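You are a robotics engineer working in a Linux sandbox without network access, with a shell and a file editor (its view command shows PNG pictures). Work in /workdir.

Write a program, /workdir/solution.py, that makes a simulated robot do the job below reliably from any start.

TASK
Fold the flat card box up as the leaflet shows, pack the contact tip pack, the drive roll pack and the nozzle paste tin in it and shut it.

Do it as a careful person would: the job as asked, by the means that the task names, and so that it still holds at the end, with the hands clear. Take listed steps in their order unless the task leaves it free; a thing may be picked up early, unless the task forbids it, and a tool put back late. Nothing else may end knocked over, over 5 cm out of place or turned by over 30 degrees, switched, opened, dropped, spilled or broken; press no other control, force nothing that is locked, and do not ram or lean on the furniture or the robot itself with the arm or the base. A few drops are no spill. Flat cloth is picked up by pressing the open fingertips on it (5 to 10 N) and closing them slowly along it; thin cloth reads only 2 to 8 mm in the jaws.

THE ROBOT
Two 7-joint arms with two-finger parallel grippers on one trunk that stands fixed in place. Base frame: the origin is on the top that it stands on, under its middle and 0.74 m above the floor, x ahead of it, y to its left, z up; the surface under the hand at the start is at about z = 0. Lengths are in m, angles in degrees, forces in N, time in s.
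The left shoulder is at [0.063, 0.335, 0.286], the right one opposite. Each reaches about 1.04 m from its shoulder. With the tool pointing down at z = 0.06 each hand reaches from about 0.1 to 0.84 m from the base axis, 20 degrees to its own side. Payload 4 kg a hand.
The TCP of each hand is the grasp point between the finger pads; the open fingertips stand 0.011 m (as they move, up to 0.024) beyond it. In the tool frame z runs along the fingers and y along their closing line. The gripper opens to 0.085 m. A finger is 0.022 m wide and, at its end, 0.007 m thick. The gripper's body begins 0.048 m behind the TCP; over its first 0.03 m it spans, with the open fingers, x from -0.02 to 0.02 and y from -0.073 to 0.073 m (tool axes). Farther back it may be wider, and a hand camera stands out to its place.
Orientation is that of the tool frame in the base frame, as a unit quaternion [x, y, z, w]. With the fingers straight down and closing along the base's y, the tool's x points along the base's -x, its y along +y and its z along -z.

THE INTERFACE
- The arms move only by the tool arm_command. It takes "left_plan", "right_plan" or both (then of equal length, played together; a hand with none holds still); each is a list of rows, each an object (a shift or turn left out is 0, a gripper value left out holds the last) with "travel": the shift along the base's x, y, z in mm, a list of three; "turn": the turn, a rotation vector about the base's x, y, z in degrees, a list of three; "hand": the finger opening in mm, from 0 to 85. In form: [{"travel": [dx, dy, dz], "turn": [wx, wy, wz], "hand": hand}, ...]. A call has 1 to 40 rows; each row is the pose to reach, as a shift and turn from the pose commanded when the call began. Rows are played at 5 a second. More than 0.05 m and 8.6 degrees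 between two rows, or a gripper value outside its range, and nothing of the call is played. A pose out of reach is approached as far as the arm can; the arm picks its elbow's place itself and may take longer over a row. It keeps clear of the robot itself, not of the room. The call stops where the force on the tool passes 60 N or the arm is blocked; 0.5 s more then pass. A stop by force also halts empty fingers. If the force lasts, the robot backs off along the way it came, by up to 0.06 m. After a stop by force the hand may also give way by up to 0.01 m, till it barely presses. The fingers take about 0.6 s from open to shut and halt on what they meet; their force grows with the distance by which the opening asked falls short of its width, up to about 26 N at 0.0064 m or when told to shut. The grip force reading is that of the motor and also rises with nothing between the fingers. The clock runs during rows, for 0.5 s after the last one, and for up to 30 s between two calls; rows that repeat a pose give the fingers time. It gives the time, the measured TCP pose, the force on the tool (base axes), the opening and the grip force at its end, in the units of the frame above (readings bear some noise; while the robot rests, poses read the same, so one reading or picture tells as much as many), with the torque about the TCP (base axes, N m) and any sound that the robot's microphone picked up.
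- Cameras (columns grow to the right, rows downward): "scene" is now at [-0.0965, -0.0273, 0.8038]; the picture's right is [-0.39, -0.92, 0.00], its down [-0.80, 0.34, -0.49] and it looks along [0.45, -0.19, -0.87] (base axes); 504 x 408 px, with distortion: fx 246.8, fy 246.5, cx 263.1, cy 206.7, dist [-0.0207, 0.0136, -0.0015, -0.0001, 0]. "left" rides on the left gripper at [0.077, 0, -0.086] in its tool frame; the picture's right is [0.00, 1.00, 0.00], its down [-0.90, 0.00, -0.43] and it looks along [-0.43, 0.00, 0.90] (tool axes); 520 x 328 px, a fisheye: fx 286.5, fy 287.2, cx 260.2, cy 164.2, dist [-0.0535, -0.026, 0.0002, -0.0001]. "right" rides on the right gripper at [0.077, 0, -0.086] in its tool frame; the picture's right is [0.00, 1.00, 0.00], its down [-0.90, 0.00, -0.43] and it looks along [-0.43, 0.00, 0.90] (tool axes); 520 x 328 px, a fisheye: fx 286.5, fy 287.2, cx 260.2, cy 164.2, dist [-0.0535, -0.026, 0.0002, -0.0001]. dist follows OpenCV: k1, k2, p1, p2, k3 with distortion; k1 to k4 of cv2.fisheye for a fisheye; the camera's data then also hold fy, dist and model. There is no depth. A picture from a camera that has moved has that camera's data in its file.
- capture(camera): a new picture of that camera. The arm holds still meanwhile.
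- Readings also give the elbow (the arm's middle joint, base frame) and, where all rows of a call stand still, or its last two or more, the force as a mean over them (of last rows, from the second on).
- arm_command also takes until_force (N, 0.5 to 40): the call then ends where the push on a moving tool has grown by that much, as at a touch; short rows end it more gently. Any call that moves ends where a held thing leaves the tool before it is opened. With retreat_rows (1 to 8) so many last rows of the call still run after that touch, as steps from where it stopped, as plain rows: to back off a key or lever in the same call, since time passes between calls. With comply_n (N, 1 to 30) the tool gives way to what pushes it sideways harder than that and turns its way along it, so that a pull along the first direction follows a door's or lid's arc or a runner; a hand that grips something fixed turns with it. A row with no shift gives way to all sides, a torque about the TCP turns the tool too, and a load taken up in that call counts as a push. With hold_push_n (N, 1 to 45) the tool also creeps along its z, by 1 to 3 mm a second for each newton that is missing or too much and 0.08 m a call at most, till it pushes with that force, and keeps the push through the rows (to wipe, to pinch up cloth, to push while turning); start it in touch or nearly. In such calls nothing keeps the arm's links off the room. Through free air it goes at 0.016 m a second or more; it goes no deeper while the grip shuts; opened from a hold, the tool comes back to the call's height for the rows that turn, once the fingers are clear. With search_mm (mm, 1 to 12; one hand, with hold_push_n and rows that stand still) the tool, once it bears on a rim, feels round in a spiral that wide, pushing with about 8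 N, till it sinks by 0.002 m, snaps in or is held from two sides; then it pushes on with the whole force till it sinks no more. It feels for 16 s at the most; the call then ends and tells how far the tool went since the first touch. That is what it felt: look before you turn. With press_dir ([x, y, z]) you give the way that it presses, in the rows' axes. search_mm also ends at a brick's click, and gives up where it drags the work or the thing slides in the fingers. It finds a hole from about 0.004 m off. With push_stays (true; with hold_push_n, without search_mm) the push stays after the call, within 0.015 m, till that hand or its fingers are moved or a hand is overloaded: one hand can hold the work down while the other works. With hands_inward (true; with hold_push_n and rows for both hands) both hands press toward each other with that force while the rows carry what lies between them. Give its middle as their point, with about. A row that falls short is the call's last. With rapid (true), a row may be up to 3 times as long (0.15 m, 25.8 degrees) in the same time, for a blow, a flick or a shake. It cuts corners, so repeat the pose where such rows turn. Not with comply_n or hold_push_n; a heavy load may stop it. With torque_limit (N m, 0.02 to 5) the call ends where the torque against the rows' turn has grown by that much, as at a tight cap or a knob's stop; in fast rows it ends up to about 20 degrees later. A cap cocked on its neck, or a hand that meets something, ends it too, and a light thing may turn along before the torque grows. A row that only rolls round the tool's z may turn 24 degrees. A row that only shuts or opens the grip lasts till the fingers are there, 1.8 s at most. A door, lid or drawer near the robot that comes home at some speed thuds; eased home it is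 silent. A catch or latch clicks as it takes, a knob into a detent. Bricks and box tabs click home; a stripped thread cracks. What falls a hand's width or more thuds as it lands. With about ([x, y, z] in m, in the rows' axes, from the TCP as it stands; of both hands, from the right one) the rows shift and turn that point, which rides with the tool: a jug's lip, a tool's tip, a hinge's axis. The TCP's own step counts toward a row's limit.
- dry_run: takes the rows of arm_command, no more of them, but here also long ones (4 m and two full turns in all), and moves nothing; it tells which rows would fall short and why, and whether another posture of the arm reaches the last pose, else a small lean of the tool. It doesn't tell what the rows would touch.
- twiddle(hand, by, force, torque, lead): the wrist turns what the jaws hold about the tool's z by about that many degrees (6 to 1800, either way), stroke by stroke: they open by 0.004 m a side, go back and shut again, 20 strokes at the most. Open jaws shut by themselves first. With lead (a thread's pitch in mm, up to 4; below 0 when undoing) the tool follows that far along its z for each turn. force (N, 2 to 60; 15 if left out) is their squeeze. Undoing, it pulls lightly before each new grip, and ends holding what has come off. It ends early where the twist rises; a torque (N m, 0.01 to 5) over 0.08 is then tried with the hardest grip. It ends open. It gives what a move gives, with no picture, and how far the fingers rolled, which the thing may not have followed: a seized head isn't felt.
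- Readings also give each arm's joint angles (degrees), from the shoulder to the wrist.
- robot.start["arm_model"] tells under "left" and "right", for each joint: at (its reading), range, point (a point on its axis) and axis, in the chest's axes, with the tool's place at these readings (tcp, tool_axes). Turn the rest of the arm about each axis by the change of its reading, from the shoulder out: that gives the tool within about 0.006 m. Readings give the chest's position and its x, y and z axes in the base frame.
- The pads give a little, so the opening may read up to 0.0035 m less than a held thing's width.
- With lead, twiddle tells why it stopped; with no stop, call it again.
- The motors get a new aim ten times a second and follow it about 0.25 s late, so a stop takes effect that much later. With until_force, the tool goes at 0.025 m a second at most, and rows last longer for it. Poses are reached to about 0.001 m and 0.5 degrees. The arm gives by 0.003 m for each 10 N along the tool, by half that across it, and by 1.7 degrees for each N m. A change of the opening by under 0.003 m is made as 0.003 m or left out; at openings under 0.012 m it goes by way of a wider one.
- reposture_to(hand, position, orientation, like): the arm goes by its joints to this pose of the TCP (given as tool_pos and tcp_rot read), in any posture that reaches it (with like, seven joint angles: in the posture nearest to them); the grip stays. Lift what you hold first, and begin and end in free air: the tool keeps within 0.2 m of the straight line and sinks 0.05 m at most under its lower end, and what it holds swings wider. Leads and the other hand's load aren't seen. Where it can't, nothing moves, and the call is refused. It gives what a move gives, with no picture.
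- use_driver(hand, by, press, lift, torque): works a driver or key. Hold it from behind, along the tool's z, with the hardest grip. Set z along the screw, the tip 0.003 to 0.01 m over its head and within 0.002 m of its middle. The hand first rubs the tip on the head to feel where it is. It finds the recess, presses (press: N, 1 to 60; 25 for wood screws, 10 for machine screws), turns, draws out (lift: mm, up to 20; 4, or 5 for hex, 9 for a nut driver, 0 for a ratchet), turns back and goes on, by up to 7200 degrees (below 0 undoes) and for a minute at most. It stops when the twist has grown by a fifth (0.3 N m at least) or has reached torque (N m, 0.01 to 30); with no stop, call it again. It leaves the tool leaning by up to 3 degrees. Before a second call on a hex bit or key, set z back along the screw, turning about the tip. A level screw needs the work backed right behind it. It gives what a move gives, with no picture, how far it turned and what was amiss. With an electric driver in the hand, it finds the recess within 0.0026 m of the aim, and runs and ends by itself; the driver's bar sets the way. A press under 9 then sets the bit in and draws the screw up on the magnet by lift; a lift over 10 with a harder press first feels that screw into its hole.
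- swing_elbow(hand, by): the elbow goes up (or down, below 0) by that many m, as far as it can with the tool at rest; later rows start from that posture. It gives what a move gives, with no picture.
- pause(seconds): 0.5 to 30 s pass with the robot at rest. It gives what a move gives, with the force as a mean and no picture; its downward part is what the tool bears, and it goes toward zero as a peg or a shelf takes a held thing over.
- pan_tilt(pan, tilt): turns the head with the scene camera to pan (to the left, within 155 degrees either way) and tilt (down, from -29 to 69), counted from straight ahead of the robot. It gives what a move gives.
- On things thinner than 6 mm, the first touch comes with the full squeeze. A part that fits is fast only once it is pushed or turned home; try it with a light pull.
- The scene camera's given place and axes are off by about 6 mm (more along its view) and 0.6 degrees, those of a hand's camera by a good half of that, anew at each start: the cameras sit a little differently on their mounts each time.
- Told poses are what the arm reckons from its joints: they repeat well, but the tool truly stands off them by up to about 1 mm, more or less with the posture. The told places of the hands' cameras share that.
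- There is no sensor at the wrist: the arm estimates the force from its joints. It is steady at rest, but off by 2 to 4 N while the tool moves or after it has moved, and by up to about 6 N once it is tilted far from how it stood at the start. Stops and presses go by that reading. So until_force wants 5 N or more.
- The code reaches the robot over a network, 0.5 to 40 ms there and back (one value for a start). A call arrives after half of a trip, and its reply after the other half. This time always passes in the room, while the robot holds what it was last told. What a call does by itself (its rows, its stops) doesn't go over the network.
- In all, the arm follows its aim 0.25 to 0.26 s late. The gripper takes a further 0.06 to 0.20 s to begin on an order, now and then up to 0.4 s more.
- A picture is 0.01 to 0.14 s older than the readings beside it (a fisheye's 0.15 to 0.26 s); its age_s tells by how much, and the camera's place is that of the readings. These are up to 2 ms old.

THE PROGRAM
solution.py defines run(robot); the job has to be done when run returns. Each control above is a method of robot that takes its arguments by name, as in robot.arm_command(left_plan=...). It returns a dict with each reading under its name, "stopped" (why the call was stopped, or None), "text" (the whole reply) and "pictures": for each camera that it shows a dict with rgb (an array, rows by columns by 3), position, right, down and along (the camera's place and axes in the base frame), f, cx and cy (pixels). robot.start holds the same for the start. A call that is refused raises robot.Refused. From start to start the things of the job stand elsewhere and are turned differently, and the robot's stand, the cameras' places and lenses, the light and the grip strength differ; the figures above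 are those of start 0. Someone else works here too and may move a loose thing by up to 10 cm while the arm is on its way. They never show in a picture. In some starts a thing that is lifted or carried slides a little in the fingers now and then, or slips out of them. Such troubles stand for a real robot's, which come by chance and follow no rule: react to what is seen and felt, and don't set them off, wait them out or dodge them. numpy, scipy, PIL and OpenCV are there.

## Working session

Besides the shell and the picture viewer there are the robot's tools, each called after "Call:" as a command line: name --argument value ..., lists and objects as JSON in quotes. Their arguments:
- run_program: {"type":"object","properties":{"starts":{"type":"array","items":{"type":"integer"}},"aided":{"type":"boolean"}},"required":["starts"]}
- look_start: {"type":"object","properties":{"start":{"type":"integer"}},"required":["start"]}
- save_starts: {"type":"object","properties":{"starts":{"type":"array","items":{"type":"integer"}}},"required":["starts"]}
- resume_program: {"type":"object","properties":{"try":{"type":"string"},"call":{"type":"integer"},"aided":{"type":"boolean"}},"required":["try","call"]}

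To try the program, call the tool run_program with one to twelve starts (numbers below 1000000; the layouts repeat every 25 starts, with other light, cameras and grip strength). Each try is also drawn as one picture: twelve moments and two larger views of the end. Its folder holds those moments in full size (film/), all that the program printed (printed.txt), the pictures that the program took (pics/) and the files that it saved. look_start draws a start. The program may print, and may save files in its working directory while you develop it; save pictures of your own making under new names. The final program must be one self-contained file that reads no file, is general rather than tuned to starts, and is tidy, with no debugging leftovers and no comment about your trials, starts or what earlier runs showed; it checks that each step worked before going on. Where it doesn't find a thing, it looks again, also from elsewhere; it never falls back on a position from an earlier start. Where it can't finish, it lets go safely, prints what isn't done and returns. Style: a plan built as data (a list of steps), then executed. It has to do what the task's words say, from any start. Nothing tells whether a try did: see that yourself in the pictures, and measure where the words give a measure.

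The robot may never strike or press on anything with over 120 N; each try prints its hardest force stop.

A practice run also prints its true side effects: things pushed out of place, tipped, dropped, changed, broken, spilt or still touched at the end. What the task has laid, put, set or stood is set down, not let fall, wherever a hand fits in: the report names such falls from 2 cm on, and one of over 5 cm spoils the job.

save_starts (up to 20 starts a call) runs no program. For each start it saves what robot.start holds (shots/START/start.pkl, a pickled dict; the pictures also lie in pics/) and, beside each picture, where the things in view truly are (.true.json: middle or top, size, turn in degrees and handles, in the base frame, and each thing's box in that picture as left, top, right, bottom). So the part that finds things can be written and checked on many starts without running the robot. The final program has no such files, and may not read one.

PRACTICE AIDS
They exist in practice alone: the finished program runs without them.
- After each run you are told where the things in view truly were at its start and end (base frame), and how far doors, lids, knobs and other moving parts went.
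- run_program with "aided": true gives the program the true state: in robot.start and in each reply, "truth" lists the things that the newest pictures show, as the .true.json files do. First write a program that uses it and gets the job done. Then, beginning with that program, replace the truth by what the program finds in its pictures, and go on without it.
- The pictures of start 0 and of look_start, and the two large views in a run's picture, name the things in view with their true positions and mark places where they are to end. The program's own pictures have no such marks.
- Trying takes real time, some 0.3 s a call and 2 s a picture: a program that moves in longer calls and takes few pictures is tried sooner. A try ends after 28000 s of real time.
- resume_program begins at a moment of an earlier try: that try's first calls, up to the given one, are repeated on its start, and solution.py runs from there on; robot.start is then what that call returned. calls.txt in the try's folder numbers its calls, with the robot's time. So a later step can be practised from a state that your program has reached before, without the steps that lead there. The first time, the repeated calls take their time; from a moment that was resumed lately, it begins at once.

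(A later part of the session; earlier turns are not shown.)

```bash
cd /workdir && cat src/h_cell.py src/i_steps.py dev/aided.py dev/debug.py
```

```text
# ---------------------------------------------------------------- getting box and hands into place

class Cell:
    """The robot at its bench."""

    def __init__(self, robot):
        self.rig, self.scene = Rig(robot), Scene()
        self.eyes = Eyes(self.rig, self.scene)
        self.shape = {}      # the angles that the steps done so far are meant to leave
        self.packed = {}     # the items in the box, in the box frame

    def lift(self, hand):
        """Takes the load off the hand and raises it clear of the box."""
        here = self.rig.measured(hand)
        if here[2, 3] < 75:
            self.rig.move(hand, here, shifted(here, 5 * Z), shifted(here, (80 - here[2, 3]) * Z), step=15)

    def park(self, hand, bodies):
        """Takes the arm to the nearest resting place on its own side that is well clear of the bodies."""
        side = np.sign(SHOULDER[hand][1])
        rests = [Way(pose(SHOULDER[hand] * vec(1, 1, 0) + turn(Z, side * bearing) @ vec(radius, 0, 0) + height * Z,
                          upright(turn(Z, side * bearing + spin) @ X))[None], 85)
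                 for radius, height, bearing, spin in product((320, 450), (200, 340), range(-60, 141, 20), range(0, 360, 90))]
        postures = np.array([way.joints[0] for way in rate(hand, rests, np.eye(4), self.scene) if way.merit > 0.8])
        gap = body_gap(body_balls(hand, postures, 85), np.concatenate([bodies, self.rig.body(OTHER[hand])[None]])).min(1)
        order = np.argsort(norm((postures - self.rig.posture(hand)) * Router.WEIGHTS) + 3 * np.maximum(110 - gap, 0))
        if not any(self.rig.travel(hand, postures[k], self.scene, 300) for k in order[:12:3]):
            raise Trouble(f"the {hand} arm has no way to a resting place")

    def go(self, *ways):
        """Takes the arms to where their ways begin; an arm that has none gets out of the way."""
        for hand in HANDS:
            self.lift(hand)
        for attempt in range(2):
            for way in ways[::-1] if attempt or len(ways) == 1 else ():
                other, bodies = OTHER[way.hand], body_balls(way.hand, way.joints, way.opening)
                if attempt or body_gap(bodies, self.rig.body(other)[None]).min() < 45:
                    self.park(other, bodies)
            for order in (ways, ways[::-1])[:len(ways)]:
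                if all(self.rig.travel(way.hand, way.joints[0], self.scene, 1500 if attempt else 300) for way in order):
                    return
        raise Trouble("there is no free route for the arms")

    def view(self, point, hands=HANDS, unlike=None):
        """Takes a hand to where its camera looks down on the point, turned away from an earlier view; gives the way."""
        ways = viewing_ways(point)
        if unlike:
            ways = [replace(way, cost=way.cost + 0.6 * way.poses[0][:3, 0] @ unlike.poses[0][:3, 0]) for way in ways]
        way = best_single(ways, np.eye(4), self.scene, hands)
        if way:
            self.go(way)
            self.rig.grip(way.hand, way.opening)
        return way

    def survey(self):
        """Finds all things. Each hand looks at the blank from two sides, which shows how its camera sits."""
        self.eyes.sweep()
        for hand in HANDS:
            way = None
            for _ in range(2):
                way = self.view(apply(self.scene.box, 65 * Y), [hand], way)
                if way:
                    self.eyes.watch_box([hand])

    def search(self, name):
        """Looks for the item with the hands' cameras, wherever the bench has not been seen bare."""
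        for point in self.eyes.hiding_places():
            way = self.view(point)
            if way and self.eyes.spot_item(name, way.hand):
                return
        raise Trouble(f"the {name} is nowhere to be seen")

    def grips(self):
        """Ways to take hold of the box for a slide, and whether they can turn it."""
        walls = [name for name in (("side", 1), ("side", -1), "front") if name in self.shape]
        return (pinching_ways(walls), True) if walls else (holding_ways((0,), (30, 55), [], (0, 12, 26)), False)

    def slide(self, goal):
        grips, pinch = self.grips()
        way = find_slide(self.scene.box, goal, grips, self.scene)
        if way is None:
            raise Trouble("the box cannot be slid to its place")
        log('slide', way.hand, round(way.merit, 2), unapply(self.scene.box, goal[:3, 3])[:2], round(wrap(yaw_of(goal) - yaw_of(self.scene.box))), 'pinch' if pinch else 'DRAG')
        self.go(way)
        self.rig.grip(way.hand, way.opening)
        self.eyes.watch_box([way.hand], within=12)
        (slide_by_wall if pinch else drag_flat)(self.rig, way.hand, way.detail["grip"], self.scene.box, goal)
        self.scene.box = goal
        self.eyes.doubt(shift=10 if pinch else 40, yaw=3 if pinch else 8)
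        self.eyes.watch_box([way.hand])

    def prepare(self, steps, later, choosy):
        """Picks one of the steps and how to do it. If none goes well where the box lies, slides it.

        A choosy search leaves out cramped places and awkward postures."""
        jobs, least = [step.job(self.shape, self.scene) for step in steps], 0.3 if choosy else FAIR
        for wanted in (GOOD, 0.3, least, least, least):
            choices = [job.choose(self.scene.box, self.scene) for job in jobs]
            step, choice = max(zip(steps, choices), key=lambda option: option[1].merit)
            if choice.merit > wanted or not jobs[0].moves_with_box:
                break
            shape = {name: angle for done in [self.shape] + [step.result for step in steps] for name, angle in done.items()}
            slides = Stations(self.scene, *self.grips()).find(
                jobs, [step.job(shape, self.scene) for step in later], max(choice.merit + 0.12, least), 28 * choosy)
            if not slides:
                break
            for slide in slides:
                self.slide(slide.detail["goal"])
            choice = Choice()
        if choice.merit < least:
            return step, Choice()
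        log('choice', step, round(choice.merit, 2), choice.work.hand, choice.work.poses[1][:3, 3], choice.work.poses[1][:3, 2], *(['hold', choice.hold.poses[1][:3, 3], choice.hold.poses[1][:3, 2]] if choice.hold else []))
        return step, choice

    def take_hold(self, choice, force):
        """Brings both hands over the box, looks at it once more and presses it down with one of them."""
        rig, hold = self.rig, choice.hold
        self.go(hold, choice.work)
        rig.play({hand: [(rig.aim[hand], 0)] for hand in HANDS if rig.opening(hand) > 2} or {hold.hand: [rig.aim[hold.hand]]})
        self.eyes.watch_box(HANDS, within=12)
        rig.move(hold.hand, self.scene.box @ hold.poses[0], shifted(self.scene.box @ hold.poses[1], 6 * Z))
        rig.bear(hold.hand, self.scene.box @ hold.poses[1], -force * Z, 12)

    def let_go(self):
        """Frees both hands from whatever they touch or pinch. One that is in the other's way gets a second turn."""
        for hand in HANDS + HANDS[:1]:
            with suppress(Trouble):
                if 1 < self.rig.opening(hand) < 15:
                    self.rig.move(hand, self.rig.measured(hand), (self.rig.measured(hand), 30))
                self.lift(hand)


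# ---------------------------------------------------------------- the steps

FLOOR_SPOTS = (-50, -25, 0, 25, 50)
LID_FOOTING = np.array([(-50, 150, 0), (50, 150, 0), (-50, 265, 0), (50, 265, 0)], float)


class Fold:
    """A step that folds part of the box with one hand while the other holds the box down."""
    press = 34
    result, accepted = {}, {}

    def __init__(self):
        self.jobs = {}

    def job(self, shape, scene):
        key = frozenset(shape.items())
        if key not in self.jobs:
            self.jobs[key] = self.make_job(shape)
        return self.jobs[key]

    def crowding(self, scene):
        return {name for name, frame in scene.items.items() if apart(frame, scene.box)[0] < 420}

    def perform(self, cell, choice):
        cell.take_hold(choice, self.press)
        try:
            self.act(cell, choice.work, choice.hold)
        finally:
            cell.let_go()
            cell.eyes.doubt(shift=3, yaw=1.5, expected=self.result)
        cell.eyes.watch_box(HANDS, needed=self.accepted)

    def is_done(self, cell):
        return all(low <= cell.scene.angles.get(name, 0) <= high for name, (low, high) in self.accepted.items())


class RaiseSide(Fold):
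    def __init__(self, sx):
        super().__init__()
        self.panel, self.ears = ("side", sx), [("ear", sx, sy) for sy in (1, -1)]
        self.result = {self.panel: 90, **dict.fromkeys(self.ears, -28)}
        self.accepted = {self.panel: (84, 102)}

    def __str__(self):
        return f"raise the {'right' if self.panel[1] > 0 else 'left'} side"

    def make_job(self, shape):
        states = [{**shape, self.panel: side, **dict.fromkeys(self.ears, ear)}
                  for side, ear in ((10, 0), (25, 0), (45, 0), (90, 0), (115, 0), (140, 0), (155, -60), (120, -30), (90, -30))]
        return Job(lifting_ways(self.panel, WALL_HEIGHT, (0, -30, 30), [(10, 35), (-22, 22), (30, 80)]),
                   holding_ways(FLOOR_SPOTS, (-30, 0, 30), states), states)

    def act(self, cell, work, hold):
        stroke = Stroke(work, cell.scene.box)
        if cell.scene.angles.get(self.panel, 0) < 16:
            tip_up(cell.rig, work.hand, stroke, WALL_HEIGHT, WALL_HEIGHT, 70)
        fold_over(cell.rig, work.hand, stroke, WALL_HEIGHT, 158, 5)


class FoldEar(Fold):
    def __init__(self, sx, sy):
        super().__init__()
        self.panel = ("ear", sx, sy)
        self.result, self.accepted = {self.panel: 90}, {self.panel: (80, 115)}

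    def __str__(self):
        return f"fold the {'right' if self.panel[1] > 0 else 'left'} {'back' if self.panel[2] > 0 else 'front'} ear in"

    def make_job(self, shape):
        states = [{**shape, self.panel: angle} for angle in (-28, 0, 45, 90, 130, 170)]
        return Job(ear_ways(*self.panel[1:]), holding_ways(FLOOR_SPOTS, (-45, 0, 45), states), states)

    def act(self, cell, work, hold):
        fold_ear(cell.rig, work.hand, work, cell.scene.box)


class RollFront(Fold):
    result = {"front": 90, "top": 90, "inner": 90}
    accepted = {"front": (84, 96), "top": (70, 110), "inner": (75, 110)}

    def __str__(self):
        return "roll the front wall over the ears and lock it"

    def make_job(self, shape):
        states = [{**shape, "front": front, "top": top, "inner": top} for front, top in ((0, 6), (12, 15), (45, 10), (90, 0), (90, 25), (90, 45), (90, 70))]
        keys = [(60, 70), (20, 88), (-2, 66, 15), (-5, 20, -13), (-3, 85)]
        return Job(lifting_ways("front", -INNER_EDGE - WALL_Y, (0, -15, 15), keys, 50),
                   holding_ways((-25, 0, 25), (0, 25, 45), states), states)

    def act(self, cell, work, hold):
        stroke = Stroke(work, cell.scene.box)
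        if sum(cell.scene.angles.get(name, 0) for name in self.result) < 16:
            tip_up(cell.rig, work.hand, stroke, -INNER_EDGE - WALL_Y, 55, 84)
            stroke.frame = shifted(stroke.frame, 2.7 * stroke.out)
        roll_front(cell.rig, work.hand, stroke)


class CreaseBack(Fold):
    result = {"back": 7, "lid": 9, "flap": 45}
    accepted = {"flap": (25, 75)}

    def __str__(self):
        return "fold the back wall up and lay the lid back"

    def make_job(self, shape):
        creases = ((0, 0), (14, 56), (52, 39), (90, 22), (55, 18))
        states = [{**shape, "back": back, "lid": lid, "flap": 90 - back - lid} for back, lid in creases + ((7, 9), (0, 26), (30, 15))]
        keys = [tuple(lid_point(back, lid, FLAP_Y - LID_Y) + (-4, 22)) for back, lid in creases]
        return Job(lifting_ways("back", FLAP_Y + TUCK - WALL_Y, (0, -25, 25), keys, 50),
                   holding_ways((-25, 0, 25), (-25, 0, 25), states), states, LID_FOOTING)

    def act(self, cell, work, hold):
        stroke = PadStroke(work, cell.scene.box)
        if sum(cell.scene.angles.get(name, 0) for name in self.result) < 24:
            tip_up(cell.rig, work.hand, Stroke(work, cell.scene.box), FLAP_Y + TUCK - WALL_Y, TUCK, 72)
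        raise_back(cell.rig, work.hand, stroke)


class FoldLidEdge(Fold):
    """Folds a wing or the flap, with the lid pressed flat."""

    def __init__(self, panel, name, slides, overfold, rest, accepted):
        super().__init__()
        self.panel, self.name, self.slides, self.overfold = panel, name, slides, overfold
        self.result, self.accepted = {panel: rest}, {panel: accepted}

    def __str__(self):
        return f"fold the lid's {self.name}"

    def make_job(self, shape):
        states = [{**shape, "back": 0, "lid": 0, self.panel: angle} for angle in (15, 45, 90, 125, self.overfold)]
        return Job(lifting_ways(self.panel, TUCK, self.slides, [(10, 30), (-22, 18), (30, 80)]),
                   holding_ways(FLOOR_SPOTS, (170, 185, 200, 220), states), states, LID_FOOTING)

    def act(self, cell, work, hold):
        stroke = Stroke(work, cell.scene.box)
        if cell.scene.angles.get(self.panel, 0) < 16:
            tip_up(cell.rig, work.hand, stroke, TUCK, TUCK, 70)
        fold_over(cell.rig, work.hand, stroke, TUCK, self.overfold, 5)


class ShutLid(Fold):
    press = 9
    result = {"back": 90, "lid": 90, "flap": 88}
    accepted = {"back": (84, 96), "lid": (85, 100)}

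    def __str__(self):
        return "shut the lid and tuck it in"

    def make_job(self, shape):
        creases = ((7, 9), (30, 25), (50, 35), (72, 40), (90, 90))
        return Job(pushing_ways(), tucking_ways(), [{**shape, "back": back, "lid": lid} for back, lid in creases])

    def act(self, cell, work, hold):
        shut_lid(cell.rig, work.hand, Stroke(work, cell.scene.box), Stroke(hold, cell.scene.box))
        cell.rig.nudge(work.hand, 60 * Z)


class Carry:
    """A step that takes an item from one place to another."""
    result = {}

    def __init__(self, name):
        self.name = name

    def perform(self, cell, choice):
        pick, place = choice.work, choice.work.detail["place"]
        self.pick_up(cell, pick)
        try:
            cell.rig.nudge(pick.hand, 80 * Z, carrying=True)
            cell.go(place)
            self.deliver(cell, place)
        except Trouble:
            if self.is_held(cell.rig, pick.hand):
                self.put_back(cell, pick)
            raise

    def put_back(self, cell, pick):
        with suppress(Trouble):
            cell.go(pick)
        cell.rig.nudge(pick.hand, -cell.rig.aim[pick.hand][2, 3] * Z, step=6, until_force=6)
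        cell.rig.grip(pick.hand, pick.opening)

    def is_held(self, rig, hand):
        return abs(rig.opening(hand) - ITEMS[self.name].size[1]) < 8

    def pick_up(self, cell, pick):
        rig, items, seen = cell.rig, cell.scene.items, cell.scene.items[self.name]
        cell.go(pick)
        rig.grip(pick.hand, pick.opening)
        cell.eyes.watch_item(self.name, pick.hand, within=25)
        above, down = items[self.name] @ np.linalg.inv(seen) @ pick.poses
        rig.move(pick.hand, above, shifted(down, 30 * Z))
        rig.move(pick.hand, down, step=8, until_force=8)
        if rig.aim[pick.hand][2, 3] < down[2, 3] + 5:
            rig.grip(pick.hand, 0)
        if not self.is_held(rig, pick.hand):
            rig.grip(pick.hand, pick.opening)
            raise Trouble(f"the fingers did not close on the {self.name}")
        del items[self.name]

    def set_down(self, rig, hand, poses, opening, leeway):
        above, down = poses
        rig.move(hand, above, carrying=True)
        if self.is_held(rig, hand):
            rig.move(hand, shifted(down, -1.5 * Z), step=6, until_force=6)
        if not self.is_held(rig, hand):
            raise Trouble(f"the {self.name} slipped out of the fingers")
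        if rig.aim[hand][2, 3] > down[2, 3] + leeway:
            raise Trouble(f"the {self.name} met something on its way down")
        log('   placed', rig.opening(hand), rig.force(hand), rig.measured(hand)[:3, 3] - down[:3, 3])
        rig.grip(hand, opening)
        rig.move(hand, above)


class Pack(Carry):
    def __init__(self, name, slot):
        super().__init__(name)
        self.slot = pose([*slot, CARD], turn(Z, 90))

    def __str__(self):
        return f"pack the {self.name}"

    def job(self, shape, scene):
        return PackingJob(self.name, [(self.slot, 0)], shape, scene)

    def crowding(self, scene):
        return {name for name, frame in scene.items.items() if apart(frame, scene.items[self.name])[0] < 100} - {self.name}

    def deliver(self, cell, place):
        cell.eyes.watch_box([place.hand], within=12)
        self.set_down(cell.rig, place.hand, cell.scene.box @ place.poses, place.opening, 24)
        cell.packed[self.name] = place.detail["item"]
        cell.eyes.watch_box([place.hand])

    def is_done(self, cell):
        return self.name in cell.packed


class SetAside(Carry):
    """Moves an item that leaves too little room for the work on the box."""

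    def __str__(self):
        return f"set the {self.name} aside"

    def crowding(self, scene):
        return set()

    def job(self, shape, scene):
        spots = bench_points(scene, 60)
        spots = spots[(scene.inset(spots) > 70) & (scene.distance(spots + 20 * Z) > 90) & (norm(spots - scene.box[:3, 3]) > 500)]
        axes = scene.items[self.name][:3, :3]
        places = [(np.linalg.inv(scene.box) @ pose(spot, axes), norm(spot - scene.items[self.name][:3, 3]) / 2000) for spot in spots]
        job = PackingJob(self.name, places, shape, scene)
        job.moves_with_box = False
        return job

    def deliver(self, cell, place):
        self.set_down(cell.rig, place.hand, cell.scene.box @ place.poses, place.opening, 8)
        cell.scene.items[self.name] = cell.scene.box @ place.detail["item"]

    def is_done(self, cell):
        return self.name in cell.scene.items


def make_plan():
    """The stages in the leaflet's order. The steps of one stage may be done in any order."""
    return [
        [RaiseSide(sx) for sx in (1, -1)],
        [FoldEar(sx, sy) for sx in (1, -1) for sy in (1, -1)],
        [RollFront()],
        [CreaseBack()],
        [FoldLidEdge(("wing", 1), "right wing", (20, 0), 160, 92, (86, 105)),
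         FoldLidEdge(("wing", -1), "left wing", (-20, 0), 160, 92, (86, 105)),
         FoldLidEdge("flap", "flap", (0, -25, 25), 120, 65, (58, 76))],
        [Pack("contact tip pack", (-30, -25))],
        [Pack("drive roll pack", (30, -18))],
        [Pack("nozzle paste tin", (-24, 41))],
        [ShutLid()]]


def execute(cell, plan):
    """Works through the plan, taking each step out of it once it is seen to be done."""
    setbacks, unmoved = 0, set(ITEMS)
    while plan:
        save_state(cell, plan)
        try:
            for name in ITEMS:
                if name not in cell.scene.items and name not in cell.packed:
                    cell.search(name)
            crowding = plan[0][0].crowding(cell.scene) & unmoved
            step, choice = cell.prepare(plan[0], plan[1] if len(plan) > 1 else [], bool(crowding))
            if not choice.work and crowding:
                plan.insert(0, [SetAside(name) for name in sorted(crowding)])
                unmoved -= crowding
                continue
            if not choice.work and isinstance(step, SetAside):
                del plan[0]
                continue
            if not choice.work:
                raise Trouble(f"the hands cannot get into place to {step}")
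            step.perform(cell, choice)
            if not step.is_done(cell):
                raise Trouble(f"it did not work out to {step}")
        except Trouble as trouble:
            print(f"Setback: {trouble}")
            cell.let_go()
            setbacks += 1
            if setbacks > SETBACKS:
                return
            continue
        print(f"Done: {step}", cell.rig.reading['clock'], cpu())
        cell.shape.update(step.result)
        plan[0].remove(step)
        if not plan[0]:
            del plan[0]
            setbacks = 0


SETBACKS = 5


def run(robot):
    cell, plan = Cell(robot), make_plan()
    cell.survey()
    execute(cell, plan)
    for stage in plan:
        for step in stage:
            print(f"Not done: {step}")
LEAFLETS={}
class Eyes:
    """Stand-in that reads the truth and records pictures."""
    def __init__(s,rig,scene):
        global RIG
        s.rig,s.scene=rig,scene; RIG=rig; s.n=0; s.doubts=[]
    def shot(s,cam,kind):
        if MOCK: return []
        r=s.rig.robot.capture(camera=cam)
        s.last=r['pictures'][cam]; pic=dict(r['pictures'][cam]); pic['rgb']=cv2.imencode('.png',pic['rgb'])[1]
        with open('looks.pkl','ab') as f:
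            pickle.dump(dict(n=s.n,kind=kind,cam=cam,pic=pic,truth=r['truth'],reading={k:v for k,v in s.rig.reading.items() if k not in('pictures','truth','text','arm_model')},box=s.scene.box,angles=dict(s.scene.angles),items=dict(s.scene.items),doubts=s.doubts),f)
        s.doubts=[]
        return r['truth']
    def sweep(s):
        T=list(s.rig.robot.start['truth']); V=[]; C=Camera('scene'); sc=s.scene
        B=np.vstack([s.rig.body(h) for h in HANDS]+[TRUNK_BALLS[:,:3]]),np.r_[BALL_RADII,BALL_RADII,TRUNK_BALLS[:,3]]+3
        for pan in(-144,-72,0,72,144):
            s.rig.take(s.rig.robot.pan_tilt(pan=pan,tilt=58),()); T+=s.shot('scene','survey')
            if not MOCK: V.append(View(C,s.last,*B))
        T=read_truth(T); sc.box=T['box']; sc.items=T['items']
        if MOCK:
            sc.leaflet=T['leaflet']
            if abs(yaw_of(sc.box))<120: sc.bench=flat_pose(0,0,-45)@flat_pose(304,105,0); sc.bench_half=vec(594,353)
            else: sc.bench=flat_pose(0,0,90)@flat_pose(150*(sc.box[1,3]>100),52,0); sc.bench_half=vec(550+150*(sc.box[1,3]>100),353)
        else:
            sc.bench,sc.bench_half=find_bench(V); sc.leaflet=T.get('leaflet')
            if sc.leaflet is None: sc.leaflet=find_leaflet(V,sc.bench,sc.bench_half-90,40)[0]
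        s.aim_head(sc.box[:3,3])
        print('bench',sc.bench[:2,3],round(yaw_of(sc.bench),1),sc.bench_half,'leaflet',sc.leaflet[:2,3],round(yaw_of(sc.leaflet)),'box',sc.box[:2,3],round(yaw_of(sc.box)),list(sc.items))
    def hiding_places(s): return [s.rig.aim[h][:3,3]*vec(1,1,0) for h in HANDS]+[s.scene.box[:3,3]]
    def spot_item(s,name,hand):
        s.n+=1; T=read_truth(s.shot(hand,('spot',name))+s.shot('scene',('extra',)))
        if name in T['items']: s.scene.items[name]=T['items'][name]; print('  found',T[name])
        return name in T['items']
    def aim_head(s,p):
        d=p-vec(-120,0,800); s.rig.take(s.rig.robot.pan_tilt(pan=float(np.clip(np.degrees(np.arctan2(d[1],d[0])),-150,150)),tilt=float(min(68,np.degrees(np.arctan2(800,norm(d[:2])))))),())
    def doubt(s,shift=0,yaw=0,expected={}):
        s.scene.angles.update(expected); s.doubts.append((shift,yaw,dict(expected)))
    def watch_box(s,hands,within=None,needed={}):
        s.n+=1; T=read_truth(sum([s.shot(h,('box',within,dict(needed))) for h in hands],[])); sc=s.scene
        if MOCK: return
        if 'box' not in T or any(k not in T['angles'] for k in needed): print('  (scene look)'); s.aim_head(sc.box[:3,3]); T2=read_truth(s.shot('scene',('extra',))); T={**T2,**T,'angles':{**T2['angles'],**T['angles']}}
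        out=[f'{short(k)}={v:.0f}' for k,v in T['angles'].items() if abs(v-sc.angles.get(k,0))>2.5 or k in needed]; sc.angles.update(T['angles']); moved=0
        if 'box' in T:
            d=unapply(sc.box,T['box'][:3,3]); a=wrap(yaw_of(T['box'])-yaw_of(sc.box)); sc.box=T['box']; moved=norm(d)+abs(a)*2
            if norm(d)>2 or abs(a)>1.1: out.append(f'MOVED {d[:2]} {a:.0f}')
        for n,f in T['items'].items():
            if n in sc.items:
                if apart(f,sc.items[n])[0]>3: out.append(f'ITEM {n} {apart(f,sc.items[n])[0]:.0f}')
                sc.items[n]=f
            elif not within: out.append(f"[{n[:3]} {unapply(sc.box,1000*np.array(T[n]['centre']))} {wrap(yaw_of(f)-yaw_of(sc.box)):.0f} t{T[n]['tilt']}]")
        if out: print('  look',' '.join(sorted(out)))
        if within and moved>within: raise Trouble('the box has been moved')
    def watch_item(s,name,hand,within):
        s.n+=1; T=read_truth(s.shot(hand,('item',name)))
        if MOCK: return
        f=T['items'].get(name)
        if f is None: s.scene.items.update(read_truth(s.shot('scene',('extra',)))['items']); raise Trouble('item not seen')
        d=apart(f,s.scene.items[name]); s.scene.items[name]=f
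        if d[0]>within or d[1]>20: raise Trouble(f'the {name} has been moved {d}')


# ---------------------------------------------------------------- DEVELOPMENT ONLY
import time, json, pickle
np.set_printoptions(precision=1,suppress=True,linewidth=150)
def log(*a): print(*a)
def cpu(): return f'cpu {time.process_time():.0f}'
MOCK=False; VERBOSE=False; RIG=None
def log_reply(rig,o):
    if not MOCK:
        with open('contact.txt','a') as f:
            for h in HANDS: f.write(json.dumps(dict(h=h,t=o['clock'],aim=rig.aim[h].round(4).tolist(),m=rig.measured(h).round(4).tolist(),F=list(o[h+'_contact_force']),T=list(o[h+'_torque']),q=list(o[h+'_joint angles']),w=o[h+'_gripper_width'],stop=o['stopped']))+'\n')
    for l in o['text'].split('\n'):
        k=l.split(':')[0]
        if k in('clock','chest position','chest axes','head pan, tilt') or k.startswith(('left_','right_')) or 'joints allow' in k or 'as much as was asked' in l or not l: continue
        print('   !',o['clock'],l[:170])
def log_stride(rig,h,q):
    d=np.array(rig.reading[h+'_joint angles'])-q
    if np.abs(d).max()>12 or VERBOSE: print('  stride',h,rig.reading['clock'],np.round(q),'off',np.round(d))
def log_fit(tr,match,change): tr.match=match
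def log_bear(rig,h,further,force):
    if VERBOSE: print('     bear',round(further,1),'want',force,'felt',-rig.force(h))
TN={'front wall':'front','wall top':'top','inner wall':'inner','back wall':'back','lid':'lid','lid flap':'flap'}
for _n,_s in(('right',1),('left',-1)):
    TN[_n+' side']=('side',_s); TN[_n+' lid wing']=('wing',_s); TN[_n+' front ear']=('ear',_s,-1); TN[_n+' back ear']=('ear',_s,1)
def short(k): return k if isinstance(k,str) else 'RL'[k[1]<0]+('' if len(k)<3 else 'bf'[k[2]<0])+k[0]
def read_truth(T):
    out=dict(angles={},items={})
    for t in T:
        if 'centre' not in t: continue
        n=t['name']; f=flat_pose(t['centre'][0]*1000,t['centre'][1]*1000,t.get('yaw',0))
        if 'now' in t: out['angles'][TN[n[14:]]]=t['now']
        elif n=='flat card box':
            tilt=t['tilt']; out['tilt']=tilt; out['box']=f@flat_pose(0,-WALL_Y*(1-cos_sin(tilt)[0]),0)
        elif n=='leaflet': out['leaflet']=f
        elif n in ITEMS: out['items'][n]=f; out[n]=t
    return out
def peek(tag,only=('back','lid','flap','wing')):
    if MOCK: return
    T=read_truth(RIG.robot.capture(camera='left').get('truth',[])+RIG.robot.capture(camera='right').get('truth',[]))
    print('  peek',tag,' '.join(sorted(f'{short(k)}={v:.0f}' for k,v in T['angles'].items() if any(o in short(k) for o in only))),*[RIG.force(h) for h in HANDS])
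_print=print
def print(*a,**k):
    if MOCK: return _print(*a,**k)
    with open('log.txt','a') as f: _print(*a,file=f)
    if LOUD or str(a[0]).startswith(('Setback','Traceback')) or (str(a[0]).startswith('Not done') and not SAID): _print(*a)
    if str(a[0]).startswith('Not done'): SAID.append(1)
LOUD=False; SAID=[]
def save_state(cell,plan):
    if True:
        with open(MOCK+'.pkl' if MOCK else 'states.pkl','ab') as f: pickle.dump(dict(clock=cell.rig.reading['clock'],scene=cell.scene.__dict__,shape=cell.shape,packed=cell.packed,plan=[[str(s) for s in st] for st in plan]),f)
def restore(robot,folder):
    global LOUD; LOUD=True
    S=[]
    with open('/workdir/runs/'+folder+'/states.pkl','rb') as f:
        while True:
            try: S.append(pickle.load(f))
            except EOFError: break
    s=[s for s in S if s['clock']<=robot.start['clock']+.05][-1]; cell=Cell(robot); cell.scene.__dict__.update(s['scene']); cell.shape,cell.packed=s['shape'],s['packed']
    names=sum(s['plan'],[]); plan=[[x for x in st if str(x) in names] for st in make_plan()]
    return cell,[st for st in plan if st]
_run=run
def run(robot):
    try: _run(robot)
    except Exception:
        import traceback; print('Traceback '+traceback.format_exc()[-900:])
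def log_picture(eyes,camera,reply): pass
def log_leads(eyes,leads): eyes.leads=leads
def log_box(eyes,attempt): eyes.attempt=attempt
```

```bash
cd /workdir && cat src/g_ops.py dev/t_track.py dev/load.py
```

```text
# ---------------------------------------------------------------- ways to work on the box

def crease_frame(name, slide=0):
    """On the table under a crease of the flat blank, with x toward the panel's free edge."""
    panel = PANELS[name]
    along = np.cross(Z, panel.out)
    return pose(panel.hinge * vec(1, 1, 0) + slide * along, np.column_stack([panel.out, along, Z]))


def tip_extent(axes, direction):
    """Half the extent of the shut fingertips in a direction."""
    return 11 * abs(axes[:, 0] @ direction) + 7 * abs(axes[:, 1] @ direction)


def stances(camera_sides, leans=(0, -12, 12, -24, 24)):
    """Hand axes for work on a crease along y, each with its cost."""
    return [(upright(side, Y, lean), abs(lean) / 160) for side in camera_sides for lean in leans]


def raised_blocks(states):
    """The blocks of all panels that stand off the table in any of the states."""
    blocks = {frame.round().tobytes(): (frame, half) for angles in states for frame, half in panel_blocks(angles) if frame[2, 2] < 0.99}
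    return list(blocks.values())


def clear_ways(ways, poses, blocks, margin):
    """Those of the ways whose poses [way, pose, 4, 4] keep the hand clear of the blocks."""
    balls, room = hand_balls(poses, np.array([[way.opening] for way in ways], float)), np.full(len(ways), np.inf)
    for block in blocks:
        room = np.minimum(room, (block_distance(balls, *block) - HAND_BALLS[:, 3]).min((1, 2)))
    return [way for way, clear in zip(ways, room > margin) if clear]


def holding_ways(xs, ys, states, leans=(12, 26, 40)):
    """Ways to press the card down with shut fingers, clear of the panels in all of the states."""
    ways = []
    for lean, bearing, spin in product(leans, range(0, 360, 45), range(0, 360, 90)):
        axes = upright(turn(Z, bearing + spin) @ X, turn(Z, bearing) @ X, lean)
        for x, y in product(xs, ys):
            down = pose([x, y, CARD + tip_extent(axes, Z)], axes)
            ways.append(Way(np.array([shifted(down, 75 * Z), down]), cost=lean / 300))
    poses = np.array([[shifted(way.poses[1], rise * Z) for rise in (0, 30)] for way in ways])
    return clear_ways(ways, poses, raised_blocks(states), 5)


def viewing_ways(point):
    """Ways to aim a hand's camera at a point from well above."""
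    ways = []
    for (lean, bearing), spin, distance in product(
            [(0, 0), *product((20, 40, 60), range(0, 360, 45))], range(0, 360, 30), (330, 450)):
        axes = upright(turn(Z, spin) @ X, turn(Z, bearing) @ X, lean)
        sight = axes @ LENS_AXIS
        place = point - distance * sight - axes @ LENS_PLACE
        if place[2] > 130:
            ways.append(Way(pose(place, axes)[None], 85, 1 + sight[2] + distance / 900 - 0.4))
    return ways


def lifting_ways(name, length, slides, keys, opening=0):
    ways = []
    for slide, (axes, cost) in product(slides, stances((Y, -Y))):
        frame = crease_frame(name, slide)
        poses = [frame @ pose([out, 0, up], turn(Y, sum(lean)) @ axes) for out, up, *lean in [(length + 14, 80), (length + 14, 3)] + keys]
        ways.append(Way(np.array(poses), opening, cost + abs(slide) / 600, {"frame": frame, "axes": axes}))
    return ways


class Stroke:
    """Poses of the working hand in the plane across a crease."""

    def __init__(self, way, box):
        self.frame, self.axes = box @ way.detail["frame"], way.detail["axes"]
        self.out = self.frame[:3, 0]

    def at(self, out, up, opening=0, lean=0):
        """The back of the inner finger is `out` from the crease and its tip `up`; the wrist leans outward."""
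        tilt = turn(Y, lean)
        axes = tilt @ self.axes
        place = vec(out, 0, up + tip_extent(self.axes, Z)) + (tip_extent(self.axes, X) + opening / 2) * tilt[:, 0] + tip_retreat(opening) * axes[:, 2]
        return self.frame @ pose(place, axes), opening


class PadStroke(Stroke):
    """The same for the pad of the outer finger; the hand leans so that the inner finger clears flat card."""

    def at(self, out, up, opening=70, lean=5):
        cosine, sine = cos_sin(lean)
        return super().at(out - (7 + opening) * cosine, up + (14 + opening) * sine, opening, lean)


def arc(stroke, centre, radius, angles):
    cosine, sine = cos_sin(angles)
    return [stroke.at(out, up) for out, up in zip(centre[0] + radius * cosine, centre[1] + radius * sine)]


def tip_up(rig, hand, stroke, edge, length, angle):
    """Lifts a flat panel by friction on its edge, so that it stays raised far enough for a finger to get under it."""
    rig.move(hand, stroke.at(edge + 7, 8))
    table = rig.bear(hand, stroke.at(edge + 7, 0)[0], -4 * Z, 6)
    stroke.frame = shifted(stroke.frame, table[:3, 3] - stroke.at(edge + 7, 0)[0][:3, 3])
    rig.move(hand, rig.loaded(hand, stroke.at(edge + 1, 0)[0], -2 * stroke.out - 2 * Z), step=4)
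    caught = rig.bear(hand, stroke.at(edge, 0)[0], -15 * stroke.out - 3 * Z, 9)
    off = (caught - stroke.at(edge, 0)[0])[:3, 3] @ stroke.out
    log('   catch off',round(off,1),rig.force(hand)@stroke.frame[:3,:3], 'table',round(stroke.frame[2,3],1))
    angles, crease = angle * np.linspace(0, 1, 18) ** 1.3, (edge - length + min(off, -1.5), 0)
    radials = [cosine * stroke.out + sine * Z for cosine, sine in zip(*cos_sin(angles))]
    rig.move(hand, *[rig.loaded(hand, point, -np.interp(a, (20, 55), (15, 10)) * radial)
                     for (point, _), a, radial in zip(arc(stroke, crease, length, angles), angles, radials)], step=14)
    lag = rig.lag(hand, radials[-1])
    log('   top lag',round(lag,1),round(rig.force(hand)@radials[-1],1))
    rig.move(hand, *arc(stroke, crease, length + vec(3, 8, 10), angle * vec(.9, .65, .4)), step=14)
    if lag < 0:
        raise Trouble("the finger slipped off the card's edge")
    stroke.frame = shifted(stroke.frame, min(off, -1.5) * stroke.out)


def fold_over(rig, hand, stroke, length, angle, dwell):
    """Sweeps a panel that stands ajar far past upright and holds it there, so that it springs back to upright."""
    def on_face(a):
        cosine, sine = cos_sin(a)
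        return stroke.at((length - 14) * cosine + 1.5 * sine, 1.5 + (length - 14) * sine - 1.5 * cosine)

    rig.move(hand, stroke.at(length + 9, 25), stroke.at(length + 7, 2.5), step=15)
    rig.move(hand, *arc(stroke, (0, -11), length - 1.5, np.arange(18, 86, 8)), *map(on_face, np.linspace(92, angle, 8)), step=8)
    rig.insist(hand)
    rig.wait(dwell)
    log('   overfold',rig.force(hand),(rig.measured(hand)-on_face(angle)[0])[:3,3]@stroke.frame[:3,:3])
    rig.move(hand, *map(on_face, np.linspace(angle, 80, 5)[1:]), stroke.at(22, 32), stroke.at(22, 80))


def ear_ways(sx, sy):
    """The shut fingers sweep an ear in by its foot; then they open and squeeze it flat against the side."""
    ways = []
    for side, (outward, endward, cost) in product((Y, -Y), ((18, 0, 0), (18, 12, .03), (18, 24, .12), (24, -8, .15))):
        def at(out, along, up, lean=2):
            axes = turn(Y, lean) @ upright(side, sx * sy * Y, endward)
            return crease_frame(("side", sx)) @ pose([out, sx * sy * (EAR_Y + along), up + 11 * abs(axes[2, 0])], axes)

        def sweep(angle, opening=0):
            (cosine, sine), late = cos_sin(angle), np.clip((angle - 35) / 30, 0, 1)
            radius = 46 - 4 * late
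            return at(9 - radius * sine - 7 * late + opening / 2, 12.5 + radius * cosine, 11 + 13 * late,
                      outward + (2 - outward) * late), opening

        shut = (at(-2, -34, 26), 0)
        moves = [
            [(at(74, 42, 75, outward), 0), at(54, 42, 12, outward)],
            [sweep(angle) for angle in range(-39, 66, 13)],
            [sweep(65, opening) for opening in (14, 28, 42, 56, 64, 64)],
            [sweep(80, 64), sweep(90, 64), at(-8, 2, 25)] + [(at(out, along, 26), opening) for out, along, opening in (
                (-14, -4, 52), (-15, -12, 48), (-14, -20, 42), (-10, -27, 30), (-6, -32, 16))] + [shut, shut, shut],
            [(at(-2, -34, 26), 36), at(-2, -34, 26), at(-8, -36, 36), *[at(-21, -36, 36)] * 4, at(-8, -36, 50), at(-2, -36, 85)]]
        keys = [moves[0][0][0], moves[0][1], sweep(45)[0], sweep(90, 64)[0], shut[0], moves[-1][-1]]
        ways.append(Way(np.array(keys), 40, cost, {"moves": moves}))
    return ways


def carried(frame, waypoints):
    return [(frame @ point[0], point[1]) if isinstance(point, tuple) else frame @ point for point in waypoints]


def fold_ear(rig, hand, way, box):
    for k, waypoints in enumerate(way.detail["moves"]):
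        rig.move(hand, *carried(box, waypoints), step=30 if k == 0 else 12)


def pinching_ways(walls):
    """Ways to take hold of a raised wall from above."""
    ways = []
    for name, slide, (axes, cost) in product(walls, (0, -25, 25), stances((Y, -Y), (0, -15, 15, -30, 30))):
        grip = crease_frame(name, slide) @ pose([-3.5 * (name == "front"), 0, 24 + tip_extent(axes, Z)], axes)
        ways.append(Way(np.array([shifted(grip, 62 * Z), grip]), 45, cost + abs(slide) / 500))
    return ways


ROLL_OVER = [(20, 80), (-12, 86), (-20, 86, 14, 4), (-28, 83, 30, 8), (-34, 79, 44, 12), (-38, 74, 58, 15), (-38, 74, 58, 15),
             (-43, 60, 58, 15), (-49, 52, 58, 15), (-51, 45, 50, 12), (-49, 36, 45, 6), (-45, 28, 43), (-41, 21, 42, -7),
             (-37, 16, 39, -12), (-31, 15, 33, -13), (-27, 15, 29, -13)]
SQUEEZE = [(-25, 16, 26, -12), (-23, 16, 22, -11), (-21, 17, 20, -8), (-18, 18, 15, -4), (-15.5, 20, 10, 0)]


def roll_front(rig, hand, stroke):
    """Stands the front wall up, rolls its inner half over the ears and pinches it till the tabs click into the floor."""
    def astride(up, opening):
        return stroke.at(-10.5 - opening / 2, up, opening)

    rig.move(hand, stroke.at(118, 6), stroke.at(103, 6), *arc(stroke, (0, -20), 96, np.arange(20, 66, 5)), step=8)
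    rig.move(hand, *[stroke.at(*point) for point in ROLL_OVER], step=8)
    rig.move(hand, *[(stroke.at(*point)[0], 0) for point in SQUEEZE], step=8)
    rig.heard = ""
    for opening in (7, 5, 8):
        rig.move(hand, *[astride(20, opening)] * 4, astride(11, opening), astride(11, opening), step=3)
        log('   lock', opening, round(rig.opening(hand), 1), rig.force(hand), rig.heard)
        if "click" in rig.heard:
            break
        rig.move(hand, *[astride(14, 15)] * 2, astride(20, 15))
    rig.move(hand, *[astride(14, 30)] * 2, astride(85, 30))


def lid_point(back, lid, radius):
    """Where a point of the lid is, out from the back wall's crease and up, for the angles of the two creases."""
    return WALL_HEIGHT * np.array(cos_sin(back)) + radius * np.array(cos_sin(back + lid))


def under_flap(back, lid, flap):
    """The same for a fingertip whose pad bears on the flap's edge."""
    return np.maximum(lid_point(back, lid, FLAP_Y - LID_Y) + TUCK * np.array(cos_sin(back + lid + flap)) - (2, 21), 5)


def raise_back(rig, hand, pad):
    """Scoops the lid up by its raised flap, takes hold of that, stands the back wall upright by it and lays the lid down."""
    def held(back, lid, longer=0, higher=0):
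        return pad.at(*lid_point(back, lid, FLAP_Y - LID_Y + longer) + (0, 22 + higher), 0, 0)[0]

    edge = FLAP_Y + TUCK - WALL_Y
    rig.move(hand, *[pad.at(edge + 9, 70, 70, 8)] * 2, pad.at(edge + 9, 5, 70, 8), step=20)
    path = np.vstack([np.linspace(first, last, 6) for first, last in (
        ((0, 0, 28, 70), (0, 8, 38, 70)), ((0, 12, 38, 70), (1, 32, 36, 70)), ((2, 35, 36, 62), (9, 48, 30, 16)))])
    rig.move(hand, *[pad.at(*under_flap(*angles), opening, 8) for *angles, opening in path],
             *[pad.at(*under_flap(9, 48, 30) - (2, 0), 0, 4)] * 4, step=12)
    rig.move(hand, *[held(*angles) for angles in np.linspace((14, 56), (90, 22), 10)], held(90, 22, 1), held(90, 22, 1))
    rig.move(hand, *[held(*angles, -1) for angles in np.linspace((80, 22), (30, 15), 7)],
             *[held(*angles, 0, 5) for angles in np.linspace((25, 12), (0, 0), 5)])
    rig.move(hand, *[pad.at(edge - 4, 60, 70, 0)] * 3, pad.at(edge, 140, 70, 0))


def on_lid(rise, radius):
    """A point of the lid's outer face, out from the back wall's crease and up, as the lid is pushed over."""
    back = np.interp(rise, (16, 50, 85, 110, 128), (7, 27, 50, 72, 90))
    return lid_point(back, rise - back, radius) + CARD / 2 * np.array(cos_sin(rise - 90))


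PUSH_OVER = ([on_lid(rise, FLAP_Y - LID_Y + 1.5) - (0, 27) for rise in range(16, 90, 8)]
             + [on_lid(*step) for step in ((95, 118), (102, 112), (108, 95), (114, 78), (120, 62), (128, 56), (136, 52), (144, 52))])
ON_LEDGE, OFF_LEDGE = (-5.6, 58.5, 0, 24), [(6, 64, 0, 24), (22, 80, 0, 16), (24, 86, 0, 8)]
TUCK_IN = [(out, up, 0, 8) for out, up in ((10, 84), (2, 76), (-6, 68), (-11, 63), (-13, 61), (-13, 61))]


def pushing_ways():
    ways = []
    for axes, cost in stances((X, -X), (0, -14, 14, -26, 26)):
        way = Way(None, 0, cost, {"frame": crease_frame("back"), "axes": axes})
        keys = [(215, 110), (212, 20), PUSH_OVER[4], PUSH_OVER[10], PUSH_OVER[-1], on_lid(180, 52)]
        ways.append(replace(way, poses=np.array([Stroke(way, np.eye(4)).at(*key)[0] for key in keys])))
    return ways


def tucking_ways():
    """Ways to rest the fingertips on the double front wall, from where they can go on to tuck the flap in."""
    ways = []
    for axes, cost in stances((X,), (0, -12, 12, -22, 22)):
        way = Way(None, 0, cost, {"frame": crease_frame("front"), "axes": axes})
        keys = [(-5.6, 104, 0, 24), ON_LEDGE, OFF_LEDGE[-1], TUCK_IN[-1]]
        ways.append(replace(way, poses=np.array([Stroke(way, np.eye(4)).at(*key)[0] for key in keys])))
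    return ways


def shut_lid(rig, hand, stroke, tuck):
    """One hand pushes the lid over and down while the other holds the tray and then guides the flap in."""
    def press(rises, force=0):
        rig.move(hand, *[rig.loaded(hand, stroke.at(*on_lid(rise, 52))[0], -force * Z) for rise in rises])

    holder = OTHER[hand]
    rig.move(hand, stroke.at(212, 20), *[stroke.at(*point) for point in PUSH_OVER], step=12)
    rig.move(holder, *[tuck.at(*point) for point in OFF_LEDGE], step=10)
    press((148, 153))
    rig.move(holder, *[tuck.at(*point) for point in TUCK_IN], step=6)
    peek('tucked')
    press(range(156, 172, 3), 3)
    peek('in')
    rig.move(holder, tuck.at(0, 62, 0, 8), tuck.at(30, 75, 0, 12))
    peek('let go')
    press((173, 176, 178, 180, 180), 4)
    peek('home')
    rig.wait(5)


def grasp(lean, height):
    """The pose of a hand that holds an item across its width, in the item's frame."""
    axes = upright(X, X, lean)
    return pose(vec(0, 0, height + 11 * abs(axes[2, 0])) + 8 * axes[:, 2] * vec(1, 1, 0), axes)


class PackingJob(Job):
    """Takes an item from where it lies to one of some places, given in the box frame with their costs."""
    LEANS = (0, -12, 12, -24, 24)

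    def __init__(self, name, places, shape, scene):
        item, rise = ITEMS[name], 80 * Z
        self.room = replace(scene, items={other: frame for other, frame in scene.items.items() if other != name})

        def ways(frames, yaws, opening):
            frames = [(frame @ flat_pose(0, 0, yaw), cost) for (frame, cost), yaw in product(frames, yaws)]
            return [Way(np.array([shifted(frame @ grasp(lean, 3), rise), frame @ grasp(lean, 3)]), opening, cost + abs(lean) / 100,
                        {"lean": lean, "item": frame}) for (frame, cost), lean in product(frames, self.LEANS)]

        picks = [way for spare, cost in ((24, 0), (12, 0.2)) for way in ways(
            [(scene.items[name], cost)], range(0, 360, 30 if item.round else 180), item.size[1] + spare)]
        places = ways(places, (0, 180), item.size[1] + 8)
        self.picks = {hand: rate(hand, picks, np.eye(4), self.room) for hand in HANDS}
        super().__init__(clear_ways(places, np.array([way.poses for way in places]), raised_blocks([shape]), -3), [], [shape],
                         hands=tuple(hand for hand in HANDS if self.picks[hand]))

    def choose(self, box, scene):
        best, blocks = Choice(), [(box @ frame, half) for frame, half in raised_blocks([scene.angles])]
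        for hand in self.hands:
            picks = clear_ways(self.picks[hand], np.array([way.poses for way in self.picks[hand]]), blocks, 0)
            for place, pick in product(rate(hand, self.works, box, self.room), picks):
                merit = min(place.merit, pick.merit + 0.4) + 0.1 * pick.merit
                if place.detail["lean"] == pick.detail["lean"] and merit > best.merit:
                    best = Choice(replace(pick, detail={**pick.detail, "place": place}), None, merit)
        return best


def slide_by_wall(rig, hand, grip, start, goal):
    rig.move(hand, shifted(start @ grip, 62 * Z), start @ grip)
    rig.grip(hand, 0)
    rig.move(hand, *[between(start, goal, share) @ grip for share in np.linspace(0, 1, 13)[1:]], step=15)
    rig.grip(hand, 30)
    rig.nudge(hand, 62 * Z)


def drag_flat(rig, hand, grip, start, goal):
    rig.move(hand, shifted(start @ grip, 6 * Z))
    rig.bear(hand, start @ grip, -16 * Z, 12)
    rig.nudge(hand, (goal - start)[:3, 3], step=8)
    rig.nudge(hand, 80 * Z)
"""Replays logged looks through the real Eyes."""
import sys; sys.path.insert(0,'/workdir/dev')
from load import *
from itertools import groupby
class Replay(Eyes):
    def mk(s,r):
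        s.rig=Rig(FakeRobot(r['reading'])); s.rig.call=lambda c,camera: dict(pictures={camera:r['pic']}); return s.picture(r['cam'])
    def look(s,point,hands): s.V=[s.mk(r) for r in s.group]; return s.V
    def look_round(s): s.panorama=[s.mk(r) for r in s.pan]
def overlay(v,sc):
    im=np.ascontiguousarray(v.rgb.astype(np.uint8)); im[v.hidden]//=2; o=Outline(v,sc.box,sc.angles); m=o.matches()
    draw(im,v,o.points[m>.3],(0,255,0)); draw(im,v,o.points[m<-.3],(255,0,0)); return im
LOCK={'front':89.5,'top':81.5,'inner':97.5,('side',1):90,('side',-1):90,**{('ear',a,b):90.5 for a in(1,-1) for b in(1,-1)}}
def ierr(sc,T,names): return [f"{n[:3]} {apart(sc.items[n],T['items'][n])[0]:.1f}/{0 if ITEMS[n].round else (yaw_of(sc.items[n])-yaw_of(T['items'][n])+90)%180-90:.0f}" if n in sc.items and n in T['items'] else n[:3]+(' MISSED' if n not in sc.items else ' ?') for n in names]
def replay(d,verbose=True,show=()):
    R=records(d); sc=Scene(); E=Replay(None,sc); E.pan=R[:5]; errs=[]; ims=[]; TA={}; T0=read_truth(sum([r['truth'] for r in R[:12]],[]))
    E.sweep(); last=R[5]['box']; msg0=['sweep box',unapply(last,sc.box[:3,3])[:2],round(wrap(yaw_of(sc.box)-yaw_of(last)),1)]
    for n,g in groupby(R[5:],key=lambda r:r['n']):
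        E.group=g=list(g); r=g[0]; T=read_truth(sum([x['truth'] for x in g],[])); TA.update(T['angles']); t0=time.time()
        if r['kind'][0]=='item':
            name=r['kind'][1]; sc.items.pop(name,None); E.spot_item(name,None,None); m=ierr(sc,T,[name]); msg0+=m; sc.items.pop(name,None)
        if r['kind'][0]!='box' or T.get('tilt',0)>4 or any('tilt' in e and e['tilt'] for _,_,e in r['doubts']): continue
        if any(s>=10 for s,_,_ in r['doubts']): sc.box=r['box']@np.linalg.inv(last)@sc.box
        exp={}
        for s,y,e in r['doubts']:
            if 'tilt' in e: continue
            e=dict(e)
            for k in list(e):
                if k[0]=='ear' and e[k]<0: e[k]=-41
            exp.update(e); E.doubt(s,y,e)
        ok=True; E.attempt=0; E.leads={}
        try: E.watch_box([])
        except Trouble: ok=False; sc.box=T.get('box',r['box']); sc.angles.update(TA); E.unseen={}
        if n==4:
            E.sharpen(); msg0+=ierr(sc,T0,ITEMS)+(['leaflet',round(apart(sc.leaflet,T0['leaflet'])[0],1),round(apart(sc.leaflet,T0['leaflet'])[1],1)] if 'leaflet' in T0 else [])+['|']
        msg=[f'{short(k)} {sc.angles[k]:.0f}({TA.get(k,0):.0f}) c{c:.0f}'+'?'*(k in E.unseen) for k,c in E.leads.items()]
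        need=r['kind'][2]; bad=any(abs(sc.angles[k]-TA.get(k,0))>4 or k in E.unseen for k in need if k not in('inner','top'))
        if 'front' in exp and TA['front']>85: E.lock(LOCK)
        last=T.get('box',r['box']); e=unapply(last,sc.box[:3,3])[:2]; ey=wrap(yaw_of(sc.box)-yaw_of(last))
        if 'box' in T: errs.append((norm(e),E.tracker.match))
        if verbose or not ok or E.attempt or ('box' in T and norm(e)>(2.5 if r['kind'][1] else 4)) or bad:
            print(' ',n,len(g),'pre' if r['kind'][1] else 'post',f'ok{E.attempt}' if ok else 'LOST',f'{E.tracker.match:.2f} sd {E.tracker.place_error():.1f} err',e,f'{ey:.1f}','' if 'box' in T else '?',*msg,f'{time.time()-t0:.1f}s')
        if n in show: ims+=[overlay(v,sc) for v in E.V]
    print(d[5:],'mean err',np.mean(errs,0).round(2).tolist(),*msg0)
    if ims: tile(ims,3)
if __name__=='__main__':
    if sys.argv[1]=='-q':
        for d in sys.argv[2:]: replay(d,False)
    else: replay(sys.argv[1],False,list(map(int,sys.argv[2:])))
import sys,types,glob,pickle,json,time,numpy as np,cv2
sys.path.insert(0,'/workdir/dev')
M=types.ModuleType('sol'); sys.modules['sol']=M
for f in sorted(glob.glob('/workdir/src/*.py'))+['/workdir/dev/debug.py']: exec(compile(open(f).read(),f,'exec'),M.__dict__)
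M.MOCK='/tmp/x'
globals().update({k:v for k,v in M.__dict__.items() if not k.startswith('__')})
def records(d):
    out=[]
    with open(d+'/looks.pkl','rb') as f:
        while True:
            try: r=pickle.load(f)
            except Exception: return out
            r['pic']['rgb']=cv2.imdecode(r['pic']['rgb'],1); out.append(r)
class FakeRobot:
    def __init__(s,reading): s.start=reading
def bodies(reading):
    rig=Rig(FakeRobot(reading)); return np.vstack([rig.body(h) for h in HANDS]+[TRUNK_BALLS[:,:3]]),np.r_[BALL_RADII,BALL_RADII,TRUNK_BALLS[:,3]]+3
def draw(im,view,pts,col,r=1):
    k=im.shape[0]/view.light.shape[0]
    for u,v in view.project(pts):
        if u>-900: cv2.circle(im,(int(round((u+.5)*k-.5)),int(round((v+.5)*k-.5))),r,col,-1)
def tile(ims,n,path='/workdir/pics/v.png'):
    h=max(i.shape[0] for i in ims); w=max(i.shape[1] for i in ims); S=np.zeros((h*((len(ims)+n-1)//n),w*n,3),np.uint8)
    for k,i in enumerate(ims): S[h*(k//n):h*(k//n)+i.shape[0],w*(k%n):w*(k%n)+i.shape[1]]=i
    cv2.imwrite(path,S[...,::-1])
def states(p):
    out=[]
    with open(p,'rb') as f:
        while True:
            try: out.append(pickle.load(f))
            except Exception: return out
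def plan_view(sc,boxes=(),dots=None,k=.4):
    im=np.full((int(1700*k),int(1500*k),3),255,np.uint8); P=lambda p:np.column_stack([(p[:,0]+600)*k,(850-p[:,1])*k]).astype(np.int32)
    sq=np.array([(-1,-1,0),(1,-1,0),(1,1,0),(-1,1,0)],float)
    cv2.fillPoly(im,[P(apply(sc.bench,sq*[*sc.bench_half,0]))],(200,215,235)); cv2.fillPoly(im,[P(apply(sc.leaflet,sq*[210,96.5,0]))],(220,220,160))
    if dots is not None:
        for p in P(dots): cv2.circle(im,tuple(map(int,p)),1,(0,150,0),-1)
    for p in [vec(0,0,0),*SHOULDER.values()]: cv2.circle(im,tuple(map(int,P(p[None])[0])),int(54*k),(90,90,90),-1)
    for n,f in sc.items.items(): cv2.fillPoly(im,[P(apply(f,sq*ITEMS[n].size/2))],(200,0,200))
    for i,b in enumerate([sc.box,*boxes]):
        F=panel_frames(sc.angles)
        for n,p in PANELS.items(): cv2.polylines(im,[P(apply(b@F[n],p.outline))],True,(160,90,0) if i==0 else (255,0,0),1)
    return im
```

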